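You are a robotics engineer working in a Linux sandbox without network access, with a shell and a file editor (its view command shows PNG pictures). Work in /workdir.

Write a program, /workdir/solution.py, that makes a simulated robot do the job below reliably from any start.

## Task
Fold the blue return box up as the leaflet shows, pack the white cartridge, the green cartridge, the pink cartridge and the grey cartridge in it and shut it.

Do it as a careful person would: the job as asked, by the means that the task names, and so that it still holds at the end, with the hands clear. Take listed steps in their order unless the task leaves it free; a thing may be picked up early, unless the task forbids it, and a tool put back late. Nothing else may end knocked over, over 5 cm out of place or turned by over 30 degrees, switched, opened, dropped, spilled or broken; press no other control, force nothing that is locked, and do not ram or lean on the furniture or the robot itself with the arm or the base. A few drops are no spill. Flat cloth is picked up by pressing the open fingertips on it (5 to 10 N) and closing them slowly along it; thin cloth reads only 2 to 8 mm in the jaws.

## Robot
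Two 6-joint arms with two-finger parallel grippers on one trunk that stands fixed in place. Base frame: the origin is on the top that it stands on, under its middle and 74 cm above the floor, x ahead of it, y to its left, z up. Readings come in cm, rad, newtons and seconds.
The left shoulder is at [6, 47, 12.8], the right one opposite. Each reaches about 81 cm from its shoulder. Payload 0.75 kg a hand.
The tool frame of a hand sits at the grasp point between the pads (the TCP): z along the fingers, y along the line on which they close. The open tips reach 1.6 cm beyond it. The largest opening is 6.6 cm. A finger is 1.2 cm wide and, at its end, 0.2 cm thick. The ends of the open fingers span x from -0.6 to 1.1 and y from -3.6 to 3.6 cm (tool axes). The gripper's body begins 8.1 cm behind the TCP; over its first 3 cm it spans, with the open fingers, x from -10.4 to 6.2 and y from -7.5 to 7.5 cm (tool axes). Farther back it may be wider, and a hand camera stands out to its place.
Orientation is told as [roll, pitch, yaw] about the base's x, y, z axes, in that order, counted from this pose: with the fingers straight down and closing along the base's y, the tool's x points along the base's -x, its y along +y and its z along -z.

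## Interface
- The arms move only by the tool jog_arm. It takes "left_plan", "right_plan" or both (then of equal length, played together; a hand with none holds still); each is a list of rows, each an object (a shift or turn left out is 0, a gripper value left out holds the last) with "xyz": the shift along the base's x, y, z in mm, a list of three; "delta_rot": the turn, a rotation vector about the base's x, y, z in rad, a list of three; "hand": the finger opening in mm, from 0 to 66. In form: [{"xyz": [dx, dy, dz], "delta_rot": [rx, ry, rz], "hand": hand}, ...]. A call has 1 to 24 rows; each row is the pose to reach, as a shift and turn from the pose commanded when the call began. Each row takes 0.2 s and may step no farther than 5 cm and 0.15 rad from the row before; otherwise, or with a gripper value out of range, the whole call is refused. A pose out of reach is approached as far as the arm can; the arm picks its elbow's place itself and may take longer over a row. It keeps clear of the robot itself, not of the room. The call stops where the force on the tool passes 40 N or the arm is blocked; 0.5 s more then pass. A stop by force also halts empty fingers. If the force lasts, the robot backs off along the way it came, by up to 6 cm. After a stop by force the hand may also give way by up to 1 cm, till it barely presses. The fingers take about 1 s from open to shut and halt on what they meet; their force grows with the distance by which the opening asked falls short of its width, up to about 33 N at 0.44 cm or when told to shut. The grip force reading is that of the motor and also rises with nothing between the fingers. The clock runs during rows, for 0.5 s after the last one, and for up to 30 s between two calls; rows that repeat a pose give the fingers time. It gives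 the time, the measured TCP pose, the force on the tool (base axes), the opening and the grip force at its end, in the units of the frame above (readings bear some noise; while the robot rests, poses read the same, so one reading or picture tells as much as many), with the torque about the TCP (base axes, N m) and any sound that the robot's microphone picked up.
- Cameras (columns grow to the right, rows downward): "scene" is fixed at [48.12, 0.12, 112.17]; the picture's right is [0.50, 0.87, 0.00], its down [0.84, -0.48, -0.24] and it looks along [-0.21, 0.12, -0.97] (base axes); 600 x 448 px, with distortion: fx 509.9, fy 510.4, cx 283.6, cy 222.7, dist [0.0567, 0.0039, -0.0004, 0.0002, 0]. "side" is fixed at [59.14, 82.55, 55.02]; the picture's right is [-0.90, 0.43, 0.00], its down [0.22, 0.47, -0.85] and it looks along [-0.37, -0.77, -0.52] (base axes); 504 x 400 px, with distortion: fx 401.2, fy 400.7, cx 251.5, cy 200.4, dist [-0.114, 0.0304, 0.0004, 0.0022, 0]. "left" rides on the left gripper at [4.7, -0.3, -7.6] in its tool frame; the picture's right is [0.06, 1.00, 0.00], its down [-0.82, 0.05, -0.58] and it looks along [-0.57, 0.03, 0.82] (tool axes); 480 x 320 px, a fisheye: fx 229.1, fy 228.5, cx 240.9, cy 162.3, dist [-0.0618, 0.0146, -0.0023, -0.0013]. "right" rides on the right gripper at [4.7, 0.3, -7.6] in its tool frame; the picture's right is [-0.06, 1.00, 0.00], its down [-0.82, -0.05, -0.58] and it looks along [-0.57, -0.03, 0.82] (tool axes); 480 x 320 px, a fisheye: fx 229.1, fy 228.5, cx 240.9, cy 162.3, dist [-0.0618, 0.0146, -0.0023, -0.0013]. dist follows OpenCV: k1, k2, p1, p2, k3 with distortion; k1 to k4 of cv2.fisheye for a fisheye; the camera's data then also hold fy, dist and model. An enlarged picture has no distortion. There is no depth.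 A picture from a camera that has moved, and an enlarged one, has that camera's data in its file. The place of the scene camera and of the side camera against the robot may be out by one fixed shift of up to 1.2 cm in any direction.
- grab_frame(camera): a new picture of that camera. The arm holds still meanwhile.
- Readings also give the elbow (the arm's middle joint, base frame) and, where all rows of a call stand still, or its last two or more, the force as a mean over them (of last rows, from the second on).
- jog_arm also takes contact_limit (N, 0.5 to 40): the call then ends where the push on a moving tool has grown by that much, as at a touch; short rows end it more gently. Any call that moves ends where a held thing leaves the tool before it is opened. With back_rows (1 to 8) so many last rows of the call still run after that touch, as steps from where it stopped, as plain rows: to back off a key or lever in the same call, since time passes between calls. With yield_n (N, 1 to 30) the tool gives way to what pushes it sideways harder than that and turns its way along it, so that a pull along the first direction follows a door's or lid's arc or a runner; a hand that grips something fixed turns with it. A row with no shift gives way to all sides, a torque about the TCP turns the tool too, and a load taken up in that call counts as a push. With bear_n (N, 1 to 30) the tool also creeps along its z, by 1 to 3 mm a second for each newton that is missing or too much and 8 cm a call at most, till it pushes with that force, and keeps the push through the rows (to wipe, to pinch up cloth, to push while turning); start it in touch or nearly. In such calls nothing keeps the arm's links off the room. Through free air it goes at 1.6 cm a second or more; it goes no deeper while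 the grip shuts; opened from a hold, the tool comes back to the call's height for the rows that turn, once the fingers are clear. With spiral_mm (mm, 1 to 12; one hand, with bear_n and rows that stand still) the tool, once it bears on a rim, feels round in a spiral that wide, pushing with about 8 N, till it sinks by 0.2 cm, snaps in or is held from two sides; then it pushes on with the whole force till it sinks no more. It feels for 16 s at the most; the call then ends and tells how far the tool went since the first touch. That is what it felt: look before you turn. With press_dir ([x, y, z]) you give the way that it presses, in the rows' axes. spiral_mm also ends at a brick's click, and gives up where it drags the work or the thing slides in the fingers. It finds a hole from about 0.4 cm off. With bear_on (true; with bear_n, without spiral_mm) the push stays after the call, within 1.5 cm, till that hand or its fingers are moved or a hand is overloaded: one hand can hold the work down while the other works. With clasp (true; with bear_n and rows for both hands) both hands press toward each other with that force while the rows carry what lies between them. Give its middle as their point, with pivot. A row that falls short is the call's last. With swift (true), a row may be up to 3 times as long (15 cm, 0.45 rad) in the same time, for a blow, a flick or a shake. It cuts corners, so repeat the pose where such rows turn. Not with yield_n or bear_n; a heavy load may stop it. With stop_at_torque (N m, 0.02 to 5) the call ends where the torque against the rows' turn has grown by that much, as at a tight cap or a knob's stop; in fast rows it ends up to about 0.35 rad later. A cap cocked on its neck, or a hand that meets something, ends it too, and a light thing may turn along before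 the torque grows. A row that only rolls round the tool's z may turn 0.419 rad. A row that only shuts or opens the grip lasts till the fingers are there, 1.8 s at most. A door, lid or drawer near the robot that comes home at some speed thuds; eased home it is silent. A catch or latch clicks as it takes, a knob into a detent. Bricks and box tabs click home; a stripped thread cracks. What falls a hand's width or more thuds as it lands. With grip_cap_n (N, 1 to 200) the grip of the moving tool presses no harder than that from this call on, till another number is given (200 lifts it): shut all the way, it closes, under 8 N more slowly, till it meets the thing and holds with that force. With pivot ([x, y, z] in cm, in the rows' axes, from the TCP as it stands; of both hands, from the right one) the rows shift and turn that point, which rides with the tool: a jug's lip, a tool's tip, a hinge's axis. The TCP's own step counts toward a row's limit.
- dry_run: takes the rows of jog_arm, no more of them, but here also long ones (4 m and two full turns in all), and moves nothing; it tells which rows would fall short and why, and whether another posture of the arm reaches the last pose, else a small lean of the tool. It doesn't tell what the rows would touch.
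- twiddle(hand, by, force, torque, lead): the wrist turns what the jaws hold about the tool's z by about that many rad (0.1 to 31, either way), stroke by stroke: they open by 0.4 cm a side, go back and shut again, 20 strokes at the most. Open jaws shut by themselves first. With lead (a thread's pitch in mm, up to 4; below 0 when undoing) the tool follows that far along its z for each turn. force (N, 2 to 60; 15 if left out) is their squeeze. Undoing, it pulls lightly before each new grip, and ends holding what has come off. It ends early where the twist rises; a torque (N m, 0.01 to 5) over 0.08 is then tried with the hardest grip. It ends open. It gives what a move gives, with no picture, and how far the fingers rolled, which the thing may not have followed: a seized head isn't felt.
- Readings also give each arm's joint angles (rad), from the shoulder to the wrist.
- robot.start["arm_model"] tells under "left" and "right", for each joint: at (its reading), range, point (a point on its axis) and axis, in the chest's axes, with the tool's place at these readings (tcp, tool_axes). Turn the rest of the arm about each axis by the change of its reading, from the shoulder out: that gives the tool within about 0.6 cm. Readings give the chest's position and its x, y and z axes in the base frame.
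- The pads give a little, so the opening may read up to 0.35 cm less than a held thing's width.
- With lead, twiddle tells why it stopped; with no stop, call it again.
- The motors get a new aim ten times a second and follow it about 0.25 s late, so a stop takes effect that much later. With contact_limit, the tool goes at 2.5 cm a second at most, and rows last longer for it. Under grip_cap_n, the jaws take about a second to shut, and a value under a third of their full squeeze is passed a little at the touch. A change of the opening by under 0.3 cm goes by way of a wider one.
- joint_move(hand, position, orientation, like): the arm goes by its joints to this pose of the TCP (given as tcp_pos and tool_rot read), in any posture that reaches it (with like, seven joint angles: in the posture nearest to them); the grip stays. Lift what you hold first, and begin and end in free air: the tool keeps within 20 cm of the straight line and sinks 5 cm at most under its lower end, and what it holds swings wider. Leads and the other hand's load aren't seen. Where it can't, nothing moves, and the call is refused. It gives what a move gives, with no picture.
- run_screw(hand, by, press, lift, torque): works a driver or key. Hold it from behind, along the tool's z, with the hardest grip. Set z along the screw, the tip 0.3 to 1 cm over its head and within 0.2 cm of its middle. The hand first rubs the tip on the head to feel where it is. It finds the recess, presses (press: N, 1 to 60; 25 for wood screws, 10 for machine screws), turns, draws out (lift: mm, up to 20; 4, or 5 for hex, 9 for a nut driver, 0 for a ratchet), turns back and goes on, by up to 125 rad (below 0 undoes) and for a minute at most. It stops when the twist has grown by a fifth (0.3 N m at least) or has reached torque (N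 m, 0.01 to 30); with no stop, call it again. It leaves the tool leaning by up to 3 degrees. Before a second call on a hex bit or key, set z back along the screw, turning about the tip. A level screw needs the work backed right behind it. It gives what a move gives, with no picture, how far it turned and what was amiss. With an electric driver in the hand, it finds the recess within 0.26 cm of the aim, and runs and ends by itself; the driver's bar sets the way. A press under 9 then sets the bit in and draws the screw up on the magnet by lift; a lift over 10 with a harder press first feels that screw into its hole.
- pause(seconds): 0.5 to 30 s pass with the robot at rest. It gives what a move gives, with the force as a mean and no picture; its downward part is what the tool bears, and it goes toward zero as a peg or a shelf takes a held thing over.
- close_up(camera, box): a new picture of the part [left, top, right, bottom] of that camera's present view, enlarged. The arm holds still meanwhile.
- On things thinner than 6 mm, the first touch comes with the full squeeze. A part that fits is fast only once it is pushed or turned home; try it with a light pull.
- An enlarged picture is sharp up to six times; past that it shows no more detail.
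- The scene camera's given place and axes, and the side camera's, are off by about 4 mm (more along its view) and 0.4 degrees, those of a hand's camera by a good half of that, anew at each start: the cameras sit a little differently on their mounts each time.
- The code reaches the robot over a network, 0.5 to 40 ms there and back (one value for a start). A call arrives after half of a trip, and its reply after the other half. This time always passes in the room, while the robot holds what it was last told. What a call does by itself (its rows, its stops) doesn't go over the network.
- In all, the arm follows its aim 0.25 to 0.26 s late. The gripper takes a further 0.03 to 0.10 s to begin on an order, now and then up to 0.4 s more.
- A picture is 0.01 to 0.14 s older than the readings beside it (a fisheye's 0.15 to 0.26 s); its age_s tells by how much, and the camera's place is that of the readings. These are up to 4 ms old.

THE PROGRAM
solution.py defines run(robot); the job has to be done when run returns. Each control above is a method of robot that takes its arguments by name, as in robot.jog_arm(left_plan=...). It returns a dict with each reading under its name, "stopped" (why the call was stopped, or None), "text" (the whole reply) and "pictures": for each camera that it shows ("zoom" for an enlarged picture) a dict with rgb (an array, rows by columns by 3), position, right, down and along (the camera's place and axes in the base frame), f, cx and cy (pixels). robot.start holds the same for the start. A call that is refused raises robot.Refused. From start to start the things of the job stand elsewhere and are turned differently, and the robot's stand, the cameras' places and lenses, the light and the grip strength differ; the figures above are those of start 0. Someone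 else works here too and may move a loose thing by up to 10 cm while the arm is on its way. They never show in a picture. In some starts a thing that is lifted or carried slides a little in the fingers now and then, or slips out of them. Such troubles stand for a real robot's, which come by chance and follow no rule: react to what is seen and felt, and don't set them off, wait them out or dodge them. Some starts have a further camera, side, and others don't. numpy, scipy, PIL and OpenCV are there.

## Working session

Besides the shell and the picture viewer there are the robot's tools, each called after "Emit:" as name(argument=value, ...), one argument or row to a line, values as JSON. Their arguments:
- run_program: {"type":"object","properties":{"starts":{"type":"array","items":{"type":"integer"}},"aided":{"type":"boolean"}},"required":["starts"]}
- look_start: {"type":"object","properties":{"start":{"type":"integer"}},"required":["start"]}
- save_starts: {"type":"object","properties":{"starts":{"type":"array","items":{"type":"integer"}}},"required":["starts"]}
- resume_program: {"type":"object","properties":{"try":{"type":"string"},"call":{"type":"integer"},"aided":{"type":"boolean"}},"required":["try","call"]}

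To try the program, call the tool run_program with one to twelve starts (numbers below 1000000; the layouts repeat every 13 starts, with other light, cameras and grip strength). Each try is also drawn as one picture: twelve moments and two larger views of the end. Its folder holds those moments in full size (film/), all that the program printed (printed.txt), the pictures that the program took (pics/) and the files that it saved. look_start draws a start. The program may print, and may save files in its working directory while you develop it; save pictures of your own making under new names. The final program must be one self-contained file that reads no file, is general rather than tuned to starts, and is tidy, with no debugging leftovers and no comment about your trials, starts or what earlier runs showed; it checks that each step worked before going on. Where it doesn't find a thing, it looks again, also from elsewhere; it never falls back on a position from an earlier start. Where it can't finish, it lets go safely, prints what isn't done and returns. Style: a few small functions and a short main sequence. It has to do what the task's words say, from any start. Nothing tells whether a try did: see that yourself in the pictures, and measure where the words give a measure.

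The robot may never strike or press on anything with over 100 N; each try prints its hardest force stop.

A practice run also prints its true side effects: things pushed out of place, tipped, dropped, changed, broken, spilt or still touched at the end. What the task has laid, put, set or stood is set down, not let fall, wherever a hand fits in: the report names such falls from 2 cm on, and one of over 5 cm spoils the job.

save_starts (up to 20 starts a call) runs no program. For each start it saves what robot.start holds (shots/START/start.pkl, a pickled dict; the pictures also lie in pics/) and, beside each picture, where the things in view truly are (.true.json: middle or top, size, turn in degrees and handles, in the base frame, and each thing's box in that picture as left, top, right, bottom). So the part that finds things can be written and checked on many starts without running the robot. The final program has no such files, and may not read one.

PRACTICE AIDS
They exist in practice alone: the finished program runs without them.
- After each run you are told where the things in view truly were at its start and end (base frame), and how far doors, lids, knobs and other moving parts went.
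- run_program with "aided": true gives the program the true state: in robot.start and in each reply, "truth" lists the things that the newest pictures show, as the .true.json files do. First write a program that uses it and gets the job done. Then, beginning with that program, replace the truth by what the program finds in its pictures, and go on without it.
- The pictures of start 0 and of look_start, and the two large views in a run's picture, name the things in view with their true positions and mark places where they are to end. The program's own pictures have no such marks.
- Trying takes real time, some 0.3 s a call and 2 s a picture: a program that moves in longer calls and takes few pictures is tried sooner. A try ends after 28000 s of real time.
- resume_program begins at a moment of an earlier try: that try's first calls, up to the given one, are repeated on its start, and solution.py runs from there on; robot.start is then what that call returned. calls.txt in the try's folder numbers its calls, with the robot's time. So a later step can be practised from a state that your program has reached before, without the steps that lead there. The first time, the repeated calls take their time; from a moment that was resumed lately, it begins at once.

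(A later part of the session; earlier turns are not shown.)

```bash
cd /workdir; cat dev/n/2_vision.py; cat dev/n/4_main.py; cat dev/n/dbg.py; cat dev/n/mk.sh dev/n/lg.sh dev/n/sum.sh dev/n/t_meas.py dev/n/t_look.py
```

```text
# ---------------------------------------------------------------- the box

CARD = .3


def box_panels():
    """name -> (parent, a point on the crease, the direction away from it, outline), all in the flat blank."""
    def mirrored(half):
        return half + [(-u, v) for u, v in reversed(half)]
    panels = {
        "base": (None, (0, 0), (1, 0), mirrored([(10.8, -6.65), (10.8, 6.65)])),
        "front": ("base", (0, -6.65), (0, -1),
                  mirrored([(.4, -12), (.85, -12.35), (1.1, -13.03), (10.6, -13.03), (10.6, -6.65)])),
        "back": ("base", (0, 6.65), (0, 1), mirrored([(10.6, 6.65), (10.6, 13.03)])),
        "lid": ("back", (0, 13.03), (0, 1), mirrored([(9.85, 13.03), (9.85, 26.05)])),
        "tuck": ("lid", (0, 26), (0, 1), mirrored([(9.45, 26), (9.4, 30), (8.85, 31.25), (7.5, 31.8)]))}
    ear = [(10.47, 7), (16.45, 7), (16.83, 7.35), (16.83, 11.2), (14.37, 12.56), (10.47, 12.84)]
    wing = [(9.73, 13.27), (10.7, 13.4), (11.6, 13.8), (12.95, 15), (14.15, 16.8), (15.2, 18.8), (15.2, 23.5),
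            (9.73, 25.4)]
    for end in (1, -1):
        for name, parent, crease, outline in (
                ("outer", "base", 10.8, [(10.8, -6.83), (17.2, -6.83), (17.2, 6.83), (10.8, 6.83)]),
                ("top", ("outer", end), 17.13, [(17.13, -6.4), (17.77, -6.4), (17.77, 6.4), (17.13, 6.4)]),
                ("inner", ("top", end), 17.77, [(17.77, -6.4), (24.05, -6.1), (24.05, 6.1), (17.77, 6.4)]),
                ("back ear", "back", 10.47, ear),
                ("front ear", "front", 10.47, [(u, -v) for u, v in ear]),
                ("wing", "lid", 9.73, wing)):
            panels[name, end] = parent, (end * crease, 0), (end, 0), [(end * u, v) for u, v in outline]
    return panels


PANELS = box_panels()
STENCILS = np.array([cv2.fillPoly(np.zeros((700, 700), np.uint8), [np.int32(np.round((np.array(outline) + 35) * 10))], 1)
                     for *_, outline in PANELS.values()])


def on_panel(index, points):
    """Whether points of the flat blank lie on the panels with these numbers."""
    cell = np.clip(np.round((points[..., :2] + 35) * 10), 0, 699).astype(int)
    return STENCILS[index, cell[..., 1], cell[..., 0]] > 0


def rim_points():
    """Points round every panel of the flat blank: panel's number, place, outward direction, whether on a cut edge."""
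    rows = []
    for index, (*_, outline) in enumerate(PANELS.values()):
        corners = np.array(outline, np.float32)
        way = np.sign(cv2.contourArea(corners, True))
        for a, b in zip(corners, np.roll(corners, -1, 0)):
            count = max(1, int(np.linalg.norm(b - a) / .4))
            out = way * unit([b[1] - a[1], a[0] - b[0], 0])
            rows += [(index, [*a + (b - a) * (k + .5) / count, CARD / 2], out) for k in range(count)]
    index, points, out = map(np.array, zip(*rows))
    return index, points, out, ~on_panel(np.arange(len(PANELS))[:, None], points + .12 * out).any(0)


RIM_PANEL, RIM, RIM_OUT, RIM_CUT = rim_points()


class Box:
    """Where the box lies (u runs along its length, v toward its lid) and by how many degrees its panels are folded."""

    def __init__(self, x, y, yaw, folds=None):
        self.place, self.folds = np.array([x, y, yaw], float), dict(folds or {})
        self.R, self.origin = rot(Z * np.radians(yaw)), np.array([x, y, 0.])
        self.U, self.V = self.R[:, 0], self.R[:, 1]

    def __call__(self, u, v, z):
        return self.origin + self.R @ [u, v, z]

    def folded(self, folds):
        return Box(*self.place, self.folds | folds)

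    def frames(self):
        """For every panel, the turn and shift that take it from the flat blank to where it is."""
        frames = {None: (self.R, self.origin)}
        turns = rot([np.radians(self.folds.get(name, 0)) * np.array([away[1], -away[0], 0])
                     for name, (_, _, away, _) in PANELS.items()])
        for (name, (parent, crease, *_)), turn in zip(PANELS.items(), turns):
            (R, t), crease = frames[parent], np.array([*crease, CARD / 2])
            frames[name] = R @ turn, t + R @ (crease - turn @ crease)
        return [np.array(part) for part in zip(*map(frames.get, PANELS))]

    def rim(self):
        """The rim points, their outward directions and the normals of their panels."""
        R, t = (part[RIM_PANEL] for part in self.frames())
        return np.einsum("nij,nj->ni", R, RIM) + t, np.einsum("nij,nj->ni", R, RIM_OUT), R[:, :, 2]

    def depth(self, eye, points):
        """How far from the eye the lines of sight through these points meet the card."""
        R, t = self.frames()
        start, rays = np.einsum("kji,kj->ki", R, eye - t)[:, None], unit(points - eye) @ R
        far = (CARD / 2 - start[..., 2]) / (rays[..., 2] + 1e-9)
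        met = (far > 0) & on_panel(np.arange(len(PANELS))[:, None], start + far[..., None] * rays)
        return np.where(met, far, np.inf).min(0)


def apart(a, b):
    """How far the ends of the box travel between two places."""
    return np.linalg.norm((a.place - b.place) * [1, 1, .2])


# ---------------------------------------------------------------- seeing

class View:
    """A picture with its camera's place."""

    def __init__(self, picture, pose=None):
        self.picture = picture
        self.eye, self.axes = pose or (np.array(picture["position"]),
                                       np.column_stack([picture[key] for key in ("right", "down", "along")]))

    def pixels(self, points):
        x, y, z = np.moveaxis((points - self.eye) @ self.axes, -1, 0)
        lens, k = self.picture, self.picture.get("dist")
        if lens.get("model") == "fisheye":
            angle = np.arctan2(np.hypot(x, y), z)
            scale = angle * np.polyval([*k[::-1], 1], np.minimum(angle, 1.5)**2) / (np.hypot(x, y) + 1e-9)
        else:
            scale = 1 / np.maximum(z, .001)
            if k is not None:
                scale = scale * np.polyval([k[4], k[1], k[0], 1], np.minimum((x * x + y * y) * scale**2, 1))
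        return np.stack([lens["f"] * x * scale + lens["cx"], lens.get("fy", lens["f"]) * y * scale + lens["cy"]], -1)

    def colours(self, points):
        """The colours at a table of points; black outside the picture."""
        return cv2.remap(np.float32(self.picture["rgb"]), np.float32(self.pixels(points)), None, cv2.INTER_LINEAR)

    def bare(self, points):
        """Whether the bright table shows all round these points."""
        shown = cv2.remap(self.bright, np.float32(self.pixels(points[None])), None, cv2.INTER_NEAREST)[0]
        return (shown > 0) & (unit(points - self.eye) @ self.axes[:, 2] > .4)

    @cached_property
    def bright(self):
        rgb = np.float32(self.picture["rgb"])
        bright = (blueness(rgb) < .1) & (rgb[..., 0] > .7 * np.percentile(rgb[..., 0], 90))
        return cv2.erode(np.uint8(bright), np.ones((13, 13)))


def blueness(rgb):
    return (rgb[..., 2] - rgb[..., 0]) / (rgb[..., 2] + rgb[..., 0] + 12)


def find_edges(view, box, reach, among=True):
    """Looks for the end of the blue near the rim points where it should show.

    Returns their numbers, their shifts to the face in view, and the planes of sight through the edges found."""
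    points, out, normal = box.rim()
    face = normal * np.sign(((view.eye - points) * normal).sum(1))[:, None]
    points = points + CARD / 2 * face
    far, sight = np.linalg.norm(points - view.eye, axis=1), unit(points - view.eye)
    across = unit(np.cross(sight, np.cross(out, normal)))
    cut_shows = RIM_CUT & ((out * sight).sum(1) < -.3)
    across *= np.sign((across * (out - face * cut_shows[:, None])).sum(1))[:, None]
    behind = box.depth(view.eye, points + .5 * across) - far
    shows = among & (box.depth(view.eye, points) > far - .1) & (np.isinf(behind) | cut_shows & (behind > 1))
    index = np.nonzero(shows & (sight @ view.axes[:, 2] > .4) & (far > 4))[0]
    if not len(index):
        return index, np.zeros((0, 3)), np.zeros((0, 3))
    points, across, along = points[index], across[index], np.cross(out, normal)[index]
    step = np.maximum(.5 * far[index] / view.picture["f"], .04)[:, None]
    at = np.arange(-int(reach / step.min()) - 5, int(reach / step.min()) + 17) * step
    rgb = sum(view.colours((points + k * along)[:, None] + at[..., None] * across[:, None]) for k in (-.15, 0, .15)) / 3
    blue, excess, at = blueness(rgb), rgb[..., 2] - rgb[..., 0], at[:, 4:-4]
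    beyond = np.where(np.isinf(behind[index, None]), maximum_filter1d(blue, 11, origin=-5), blue)
    ends = (blue[:, :-8] > .2) & (beyond[:, 8:] < .12) & (rgb[:, 8:, 0] > np.maximum(rgb[:, :-8, 0] + 10, 55))
    drop = (excess[:, 2:-6] - excess[:, 6:-2]) * ends * (np.abs(at) <= reach)
    best = (drop * (1 - .5 * np.abs(at) / reach)).argmax(1)[:, None]
    peak = np.take_along_axis(drop, best, 1)
    weight = np.maximum(drop - peak / 2, 0) * (np.abs(np.arange(drop.shape[1]) - best) < 4)
    edge = points + ((weight * at).sum(1) / (weight.sum(1) + 1e-9))[:, None] * across
    planes = unit(np.cross(edge - view.eye, along)) @ view.axes / (.07 + step)
    found = peak[:, 0] > 8
    return index[found], CARD / 2 * face[index[found]], planes[found]


def fit(world, start, spread, reaches):
    """Adjusts numbers till the box and views made of them by world() agree; returns them and how many points do."""
    values = start = np.array(start, float)
    for reach in reaches:
        box, views = world(values)
        edges, soft = [find_edges(view, box, reach) for view in views], max(1, 2 * reach)

        def misfit(trial):
            box, views = world(trial)
            rim = box.rim()[0]
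            off = np.concatenate([(((rim[index] + face - view.eye) @ view.axes) * planes).sum(1)
                                  for view, (index, face, planes) in zip(views, edges)])
            return np.r_[np.sign(off) * soft * np.sqrt(np.log1p((off / soft)**2)), (trial - start) / spread]
        result = least_squares(misfit, values, x_scale=spread, max_nfev=10)
        values = result.x
    return values, int((np.abs(result.fun[:-len(start)]) < 1.1).sum())


def track(views, box):
    """The box's place and folds, from a near guess."""
    def world(values):
        return Box(*values[:3], dict(zip(box.folds, values[3:]))), views
    return world(fit(world, [*box.place, *box.folds.values()], [2, 2, 6] + [4] * len(box.folds), (1.6, .8, .4))[0])[0]


def level_grid(middle, half, cell, height):
    """A table of points on a level square."""
    steps = np.arange(-half, half, cell)
    return np.stack(np.broadcast_arrays(middle[0] + steps[:, None], middle[1] + steps, height), -1)


def search(view, box, turns):
    """The box's rough place anywhere on the table, from its silhouette, trying these turns from its last yaw."""
    grid = level_grid((25, 0), 60, .5, CARD)
    rgb = view.colours(grid)
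    seen = np.float32(np.where(blueness(rgb) > .22, 1, np.where(rgb[..., 0] > 90, -1, -.1)))
    best = (-np.inf,)
    for turn in turns:
        points = Box(*box.place + [0, 0, turn], box.folds).rim()[0] - view.eye
        cells = (view.eye - points * view.eye[2] / points[:, 2:] - box.origin)[:, 1::-1] / .5 + 70
        shape = np.zeros((141, 141), np.float32)
        for index in range(len(PANELS)):
            cv2.fillPoly(shape, [np.int32(np.round(cells[RIM_PANEL == index]))], 1)
        score = cv2.matchTemplate(seen, 2 * shape - cv2.dilate(shape, np.ones((9, 9))), cv2.TM_CCORR)
        i, j = np.unravel_index(score.argmax(), score.shape)
        best = max(best, (score[i, j] / shape.sum(), *grid[i + 70, j + 70, :2], box.place[2] + turn))
    return Box(*best[1:], box.folds)


def support(views, box):
    """How many separate bits of the views' edges this box accounts for, less those of its rim that lie on bare table."""
    def bits(view, points):
        return len(np.unique(np.round(unit(points - view.eye) * np.linalg.norm(view.eye - box.origin) / .7), axis=0))
    rim = box.rim()[0]
    return sum(bits(view, rim[find_edges(view, box, .25)[0]]) - bits(view, rim[view.bare(rim)]) / 2 for view in views)


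SEEN = 45  # the least support for a box that is really there


def within(name, least, most, step=2):
    return [{name: angle} for angle in range(least, most + 1, step)]


def measure(views, expected, unsure):
    """The box in these views, the last of which shows all of it. Of each list of unsure folds, the best is taken."""
    box = track(views, expected)
    rough = search(views[-1], expected, range(-32, 33, 4))
    if np.abs(rough.place - box.place).max() > 2:
        box = max(box, track(views, rough), key=lambda box: support(views, box))
    for choices in unsure:
        box = max(map(box.folded, choices), key=lambda box: support(views, box))
    return track(views, box) if unsure else box


CELL, CARTRIDGE_TOP, SLIT_PITCH = .08, 2.5, .46
Cartridge = namedtuple("Cartridge", "top along colour score")


def grille(degrees):
    """A cartridge's top with its eight dark slits, and the part of that picture that it fills."""
    along, across, _ = np.moveaxis(level_grid((0, 0), 30.5 * CELL, CELL, 0) @ rot(Z * np.radians(degrees)), -1, 0)
    slits = (np.abs(along) < 4 * SLIT_PITCH) * (np.abs(across) < .9) * (.7 - np.cos(2 * np.pi * along / SLIT_PITCH))
    return np.float32(-slits), np.float32((np.abs(along) / 2.3)**4 + (np.abs(across) / 1.4)**4 < 1)


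def find_cartridges(view, middle, half):
    """The cartridges that lie within a square of the table."""
    grid = level_grid(middle, half + 2.5, CELL, CARTRIDGE_TOP)
    rgb = view.colours(grid)
    grey, turns, scores = rgb.mean(2) - 128, np.arange(0, 180, 6), []
    for pattern, mask in map(grille, turns):
        pattern = mask * (pattern - pattern[mask > 0].mean())
        match, total, squares = (cv2.matchTemplate(image, part, cv2.TM_CCORR)
                                 for image, part in ((grey, pattern), (grey, mask), (grey**2, mask)))
        scores.append(match / np.linalg.norm(pattern) / np.sqrt(squares - total**2 / mask.sum() + 16 * mask.sum()))
    scores, found = np.array(scores), []
    best = scores.max(0)
    while best.max() > .55:
        i, j = np.unravel_index(best.argmax(), best.shape)
        weights = np.maximum(scores[:, i, j] - .7 * best[i, j], 0)
        turn = np.angle(weights @ np.exp(2j * np.radians(turns))) / 2
        found.append(Cartridge(grid[i + 30, j + 30], rot(Z * turn)[:, 0],
                               np.percentile(rgb[i + 16:i + 45, j + 16:j + 45], 70, (0, 1)), best[i, j]))
        cv2.circle(best, (int(j), int(i)), int(2.8 / CELL), 0, -1)
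    return found


def on_hand(picture, told, twists, errors):
    """The view of a hand's camera, given the pose read, its joints' twists and the arm's errors."""
    view, (p, R) = View(picture), twisted(told, twists @ errors[:6] + np.r_[errors[6:9], 0, 0, 0])
    eye = p + R @ ((view.eye - told[0]) @ told[1] + errors[9:12])
    return View(picture, (eye, R @ rot(errors[12:]) @ told[1].T @ view.axes))


ERROR_SPREAD = np.r_[[.04] * 6, [1.] * 3, [.3] * 3, [.005] * 3]


def arm_errors(shots, box):
    """An arm's errors, from its camera's shots of the flat blank."""
    return fit(lambda errors: (box, [on_hand(*shot, errors) for shot in shots]), np.zeros(15), ERROR_SPREAD,
               (4, 2.5, 1.2, .6, .3))


class Worker(Bot):
    """The robot with its eyes, and what it knows of the box."""

    def __init__(self, robot):
        super().__init__(robot)
        self.box, self.scene_rise = None, 0.

    def scene_view(self, points=None, margin=0):
        """The scene camera's view, enlarged round these points if any are given."""
        if points is None:
            self.scene = picture = self.call("grab_frame", camera="scene")["pictures"]["scene"]
        else:
            pixels = View(self.scene).pixels(np.vstack([points + margin * way for way in (X, -X, Y, -Y)]))
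            size = self.scene["rgb"].shape[1::-1]
            box = np.r_[np.clip(pixels.min(0), 0, np.subtract(size, 40)), np.clip(pixels.max(0), 40, size)]
            picture = self.call("close_up", camera="scene", box=box.astype(int).tolist())["pictures"]["zoom"]
        view = View(picture)
        return View(picture, (view.eye + self.scene_rise * Z, view.axes))

    def shot(self, side):
        """A hand camera's picture, with the pose read and the joints' twists."""
        arm = self.arms[side]
        self.call("pause", seconds=.5)
        return self.call("grab_frame", camera=side)["pictures"][side], arm.told, joints(side, arm.told, arm.raised)[1]

    def hand_view(self, side):
        return on_hand(*self.shot(side), self.arms[side].errors)

    def expect(self, folds):
        self.box = self.box.folded(folds)

    def look(self, *sides, unsure=()):
        """Measures the box's place anew, and the folds of the unsure panels; returns how far it has moved."""
        near = [self.hand_view(side) for side in sides]
        for margin in 7, 20:
            views = near + [self.scene_view(self.box.rim()[0], margin)]
            box = measure(views, self.box, unsure)
            if support(views, box) > SEEN:
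                break
        else:
            raise Failed("the box is not in sight")
        moved = apart(box, self.box)
        self.box = Box(*box.place, self.box.folds | {name: box.folds[name] for choices in unsure for name in choices[0]})
        return moved


def run(robot):
    bot = Worker(robot)
    steps = {"laying the blank out": partial(attempt, get_ready), "the front and back walls": fold_walls,
             "the left end wall": fold_left_end, "the right end wall": fold_right_end, "packing": pack,
             "the lid's wings": fold_wings, "shutting the lid": shut}
    try:
        for name in list(steps):
            steps[name](bot)
            del steps[name]
    except (Failed, robot.Refused) as trouble:
        print(f"Stopped: {trouble}. Not done: {', '.join(steps)}.")
    for side in SIDES:
        let_go(bot, side)


# ================================================================ DEBUG
import pickle, functools, traceback, copy
np.set_printoptions(precision=2, suppress=True, linewidth=200)
D = {"n": 0, "truth": {}, "off": np.zeros(3), "looks": [], "states": {}, "depth": 0}
NAMES = {"front wall": "front", "back wall": "back", "lid": "lid", "tuck flap": "tuck"}
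for _s, _e in (("left", -1), ("right", 1)):
    for _a, _b in (("outer wall", "outer"), ("wall top", "top"), ("inner wall", "inner"), ("front ear", "front ear"), ("back ear", "back ear"), ("lid wing", "wing")):
        NAMES[_s + " " + _a] = (_b, _e)
def short(k): return k[0].upper() if isinstance(k, str) else "".join(w[0] for w in k[0].split()) + "+-"[k[1] < 0]
def log(*a): print(D["n"], *a, file=open("log.txt", "a"))
_call = Bot.call
def dbg_call(s, name, **kw):
    D["n"] += 1
    try: r = _call(s, name, **kw)
    except Exception as e:
        log("REFUSED", name, str(e)[:150]); raise
    for t in r.get("truth") or []: D["truth"][t["name"].replace("blue return box ", "")] = t | {"n": D["n"]}
    if "left_tcp_pos" in r: D["last"] = r
    if name in ("jog_arm", "joint_move", "pause"):
        for l in r.get("text", "").split("\n"):
            if l.strip() and not re.match(r"t:|left_|right_|chest|(left|right) joints allow|stops so far", l): log("  !", l[:170])
    return r
Bot.call = dbg_call
def true_state(since):
    T = {k: t for k, t in D["truth"].items() if t["n"] > since}
    t = T.get("blue return box")
    return (np.array([*t["centre"][:2], t["yaw"]]) if t else None), {NAMES[k]: t["now"] for k, t in T.items() if k in NAMES and "now" in t}, (t or {}).get("tilt")
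_sv, _hv, _look = Worker.scene_view, Worker.hand_view, Worker.look
def sv(s, *a, **k):
    v = _sv(s, *a, **k); D.setdefault("views", []).append(v); return v
def hv(s, *a, **k):
    v = _hv(s, *a, **k); D.setdefault("views", []).append(v); return v
def pack_view(v): return ({k: (cv2.imencode(".png", x)[1] if k == "rgb" else x) for k, x in v.picture.items()}, v.eye, v.axes)
def look(s, *sides, unsure=()):
    n0, before = D["n"], s.box; D["views"] = []
    r = _look(s, *sides, unsure=unsure)
    place, folds, tilt = true_state(n0)
    if place is not None and not s.box.folds and not s.arms[LEFT].errors.any(): D["off"] = (s.box.place - place) * [1, 1, 0]
    err = "" if place is None else f"err {(s.box.place - place - D['off']).round(1)}" + (f" tilt {tilt}" if tilt else "")
    sup = support(D["views"], s.box); err += f" SUP {sup}" * (sup < 90) + f" MOVED {r:.1f}" * int(r > 2)
    log("   look", "".join(x[0] for x in sides), s.box.place.round(1), err, " ".join(f"{short(k)}={v:.0f}" + (f"/{folds[k]:.0f}" if k in folds else "") for k, v in s.box.folds.items()),
        " ".join(f"{short(k)}=/{v:.0f}" for k, v in folds.items() if k not in s.box.folds and abs(v) > 3))
    pickle.dump({"n": D["n"], "step": D.get("step"), "views": [pack_view(v) for v in D["views"]], "before": (before.place, before.folds), "after": (s.box.place, s.box.folds), "unsure": unsure,
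                 "truth": (place, folds), "off": D["off"]}, open("looks.pkl", "ab"))
    return r
Worker.scene_view, Worker.hand_view, Worker.look = sv, hv, look
_grip, _bear, _play = Bot.grip, Bot.bear, Bot.play
def state(s, h):
    a = s.arms[h]; b = s.box
    return f"{h[0]} tip {((a.pose[0] + a.pose[1] @ [.25, 0, TIP] - b.origin) @ b.R).round(1)} F {np.round(D['last'][h + '_ft_force'])} gap {a.gap}"
def peek(s, *hands):
    n0 = D["n"]; s.call("grab_frame", camera="scene"); place, folds, tilt = true_state(n0)
    ch = {k: v for k, v in folds.items() if abs(v - D.setdefault("seen", {}).get(k, 0)) > 1.5}; D["seen"].update(ch)
    log("     peek", "" if place is None else (place + D["off"] - s.box.place).round(1), tilt or "", *[state(s, h) for h in hands], " ".join(f"{short(k)}={v:.0f}" for k, v in ch.items()))
def tell(s, h, tag=""):
    n0 = D["n"]; s.call("grab_frame", camera="scene"); s.call("grab_frame", camera=h); place, folds, tilt = true_state(n0); e = END[h]
    log("  tell", tag, state(s, h), "fing", D["last"][h + "_finger_force"], "tilt", tilt, [folds.get((k, e)) for k in ("outer", "top", "inner")], s.clicked)
def grip_(s, h, gap=0., force=200):
    r = _grip(s, h, gap, force); gap = round(gap, 2); log("   grip", gap, state(s, h)); return r
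def bear_(s, h, f, *a, **k):
    r = _bear(s, h, f, *a, **k); log("   bear", f, state(s, h)); return r
def play_(s, paths, *a, **k):
    r = _play(s, paths, *a, **k)
    if any(D.get("step", "").startswith(x) for x in PEEK.split()) and max(map(len, paths.values())) > 2: peek(s, *(SIDES if 'tuck' in D['step'] else paths))
    for h in paths:
        e = s.arms[h].pose[0] - paths[h][-1][0]
        if np.linalg.norm(e) > 1. and "bear_n" not in k: log("   lag", (e @ s.box.R).round(1), state(s, h))
    return r
Bot.grip, Bot.bear, Bot.play = grip_, bear_, play_
def snap(bot):
    arms = {h: {k: v for k, v in vars(a).items()} for h, a in bot.arms.items()}
    D["states"][D["n"]] = copy.deepcopy({"arms": arms, "box": (bot.box.place, bot.box.folds) if bot.box else None, "off": D["off"],
                                         "more": {k: v for k, v in vars(bot).items() if k not in ("robot", "arms", "box", "scene")}})
    pickle.dump(D["states"], open("state.pkl", "wb"))
def traced(f):
    @functools.wraps(f)
    def g(bot, *a, **k):
        D["step"] = f.__name__ + str([x if isinstance(x, (str, int, float)) else x.top[:2].round(1).tolist() if hasattr(x, 'top') else '.' for x in a]); snap(bot)
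        log(">>", D["step"], "t", round(D.get("last", {}).get("t", 0)))
        try: return f(bot, *a, **k)
        except Failed as e:
            log("FAILED", f.__name__, e); raise
        finally: snap(bot)
    return g
for _n in STEPS.split():
    if _n in globals(): globals()[_n] = traced(globals()[_n])
_run = run
def resumed(robot):
    bot = Worker(robot); D["n"], st = pickle.loads(RESUME); D["last"] = robot.start
    for h, a in bot.arms.items(): vars(a).update(st["arms"][h])
    bot.box = Box(*st["box"][0], st["box"][1]); D["off"] = st["off"]; vars(bot).update(st["more"]); bot.scene_view()
    return bot
def run(robot):
    try:
        if RESUME: rest(resumed(robot))
        else: _run(robot)
    except Failed as e: print("FAILED", D["n"], D.get("step"), e)
    except Exception: print(traceback.format_exc()[-700:])
    print("calls", D["n"])
#!/bin/bash
# mk.sh [clean] | [R=run_startS:call] mk.sh 'statements of rest(bot)'
cd /workdir/dev/n; cat [1-9]_*.py > ../../solution.py
if [ "$1" != clean ]; then
python3 - "$1" <<'P' >> ../../solution.py
import os,glob,pickle,sys,re
src=''.join(open(f).read() for f in sorted(glob.glob('[3-9]_*.py')))
names=[n for n in re.findall(r'^def (\w+)\(bot',src,re.M) if n not in ("let_go",'approach','pry','park','attempt')]
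print('\nSTEPS =',repr(' '.join(names)))
print('PEEK =',repr(os.environ.get('P','')))
r=os.environ.get('R')
if r:
    run,call=r.split(':'); d=glob.glob(f'/workdir/runs/{run}')[0]; S=pickle.load(open(d+'/state.pkl','rb'))
    print('RESUME =',pickle.dumps((int(call),S[int(call)])))
    print('def rest(bot):\n'+''.join('    '+l+'\n' for l in sys.argv[1].split('\n')))
else: print('RESUME = None')
P
cat dbg.py >> ../../solution.py; fi
python3 -m py_compile ../../solution.py
#!/bin/bash
# lg.sh RUN [from-call [to-call]] : log, showing only folds that changed
python3 - "$@" <<'P'
import sys,glob,re
a=sys.argv; lo=int(a[2]) if len(a)>2 else 0; hi=int(a[3]) if len(a)>3 else 1e9; last={}
for l in open(sorted(glob.glob(f'/workdir/runs/{a[1]}'))[0]+'/log.txt'):
    l=l.rstrip(); n=int(l.split()[0])
    if ' look ' in l:
        def f(m):
            k,e,t=m[1],m[2],m[3]; old=last.get(k,(None,None)); last[k]=(e,t or old[1])
            return m[0] if e!=old[0] or t and (old[1] is None or abs(int(t)-int(old[1]))>2) else ''
        l=re.sub(r' ([a-zA-Z]+[+-]?)=(-?\d*)(?:/(-?\d+))?',f,l)
        m=re.search(r'err \[(.*?)\]',l)
        if m and all(abs(float(x))<t for x,t in zip(m[1].split(),(.25,.25,1))):
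            l=l.replace(m[0],'')
            if '=' not in l and 'tilt' not in l and last.get('pl') and all(abs(float(x)-y)<t for x,y,t in zip(re.search(r'\[(.*?)\]',l)[1].split(),last['pl'],(.4,.4,1.5))): continue
        last['pl']=[float(x) for x in re.search(r'\[(.*?)\]',l)[1].split()]
    if lo<=n<=hi: print(re.sub(r'\. ',' ',re.sub(r' +',' ',l)).replace('.]',']').replace('[ ','[').replace(' ]',']').replace('; the commanded pose is now the measured one','')[:170])
P
#!/bin/bash
# sum.sh RUN : troubles in every start of a run
for d in $(ls -d /workdir/runs/$1_start* | sort -t t -k4 -n); do r=$(basename $d); echo "== $r $(tail -1 $d/log.txt | cut -c1-60)"; /workdir/dev/n/lg.sh $r | awk '/>>/{s=$3} /FAILED|passed its|REFUSED|SUP|MOVED|out of reach|blocked|thud|tilt [3-9]|tilt [1-9][0-9]/{print s, $0}' | cut -c1-130 | head -${2:-10}; done
# t_meas.py RUN.. : re-measures every stored look that has unsure folds; prints those off the truth
import sys; runs=sys.argv[1:]; sys.argv=['x']
exec(open('/workdir/dev/n/t_look.py').read().split("if __name__")[0])
import multiprocessing as mp
cv2.setNumThreads(1)
def one(run):
    out=[]; n=0; lo=1e9
    for L in load(run):
        if not L['unsure'] and 'ALL' not in os.environ: continue
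        b=measure(L['views'],Box(*L['before'][0],L['before'][1]),L['unsure']); place,folds=L['truth']; n+=1
        s=support(L['views'],b); lo=min(lo,s)
        names={k for c in L['unsure'] for k in c[0]}
        bad={k:(round(b.folds[k]),round(folds[k])) for k in names if k in folds and abs(b.folds[k]-folds[k])>(25 if k[0] in('top','inner') else 7)}
        old={k:(round(L['after'][1][k]),round(b.folds[k])) for k in names if k not in folds and abs(b.folds[k]-L['after'][1][k])>(25 if k[0] in('top','inner') else 7)}
        e=None if place is None else (b.place-place-L['off'])
        if bad or old or e is not None and np.any(np.abs(e)>[.7,.7,2]): out.append(f"{run} {L['n']} {L['step']} sup {s} est/true {bad} old/new {old} {'' if e is None else e.round(1)}")
    return out+[f'{run}: {n} looks, least support {lo}']
import os
with mp.Pool(min(len(runs),os.cpu_count())) as p:
    for o in p.map(one,runs): print('\n'.join(o))
# t_look.py RUN n [n..] : overlay of truth model (red), estimate (green) and edges found (yellow) -> view/a.png
import sys,glob,pickle,numpy as np,cv2
sys.path.insert(0,'/workdir/dev')
from util import mont
exec(''.join(open(f).read() for f in sorted(glob.glob('/workdir/dev/n/[12]_*.py'))))
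np.set_printoptions(precision=2, suppress=True, linewidth=200)
def load(run):
    f=open(glob.glob(f'/workdir/runs/{run}')[0]+'/looks.pkl','rb'); out=[]
    while True:
        try: L=pickle.load(f)
        except EOFError: return out
        L['views']=[View({k:(cv2.imdecode(x,1) if k=='rgb' else x) for k,x in p.items()},(e,a)) for p,e,a in L['views']]
        out.append(L)
def draw(view,boxes,S=2,edges=None):
    im=cv2.resize(view.picture['rgb'][...,::-1],None,fx=S,fy=S,interpolation=cv2.INTER_CUBIC)
    im=np.uint8(255*(im/255.)**.6)
    for box,c in boxes:
        pts=box.rim()[0]; ok=((pts-view.eye)@view.axes[:,2]>1)&(box.depth(view.eye,pts)>np.linalg.norm(pts-view.eye,axis=1)-.6)
        for p in view.pixels(pts[ok]): cv2.circle(im,tuple(int(x) for x in np.clip((p+.5)*S,-1e4,1e4)),1,c,-1)
    if edges is not None:
        idx,face,_=find_edges(view,edges,.3)
        for p in view.pixels(edges.rim()[0][idx]+face): cv2.circle(im,tuple(int(x) for x in (p+.5)*S),3,(0,255,255),1)
    return im
def true_box(L):
    place,folds=L['truth']; return Box(*L['after'][0],L['after'][1]|folds)
if __name__=='__main__':
    ims=[]
    for L in load(sys.argv[1]):
        if str(L['n']) in sys.argv[2:]:
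            T=true_box(L)
            for v in L['views']: ims.append(draw(v,[(Box(*L['after'][0],L['after'][1]),(0,255,0)),(T,(0,0,255))],edges=T))
    cv2.imwrite('/workdir/view/a.png',mont(ims,2,800,['']*len(ims)))
```

```bash
cd /workdir; ls runs | tail -30
```

```text
075_start0
076_start0
077_start1
077_start10
077_start2
077_start3
077_start4
077_start5
078_start1
079_start1
080_start1
080_start10
080_start2
080_start3
080_start4
080_start5
081_start2
082_start2
083_start2
084_start2
085_start2
086_start2
087_start13
087_start15
087_start16
087_start19
087_start20
087_start21
087_start22
087_start24
```

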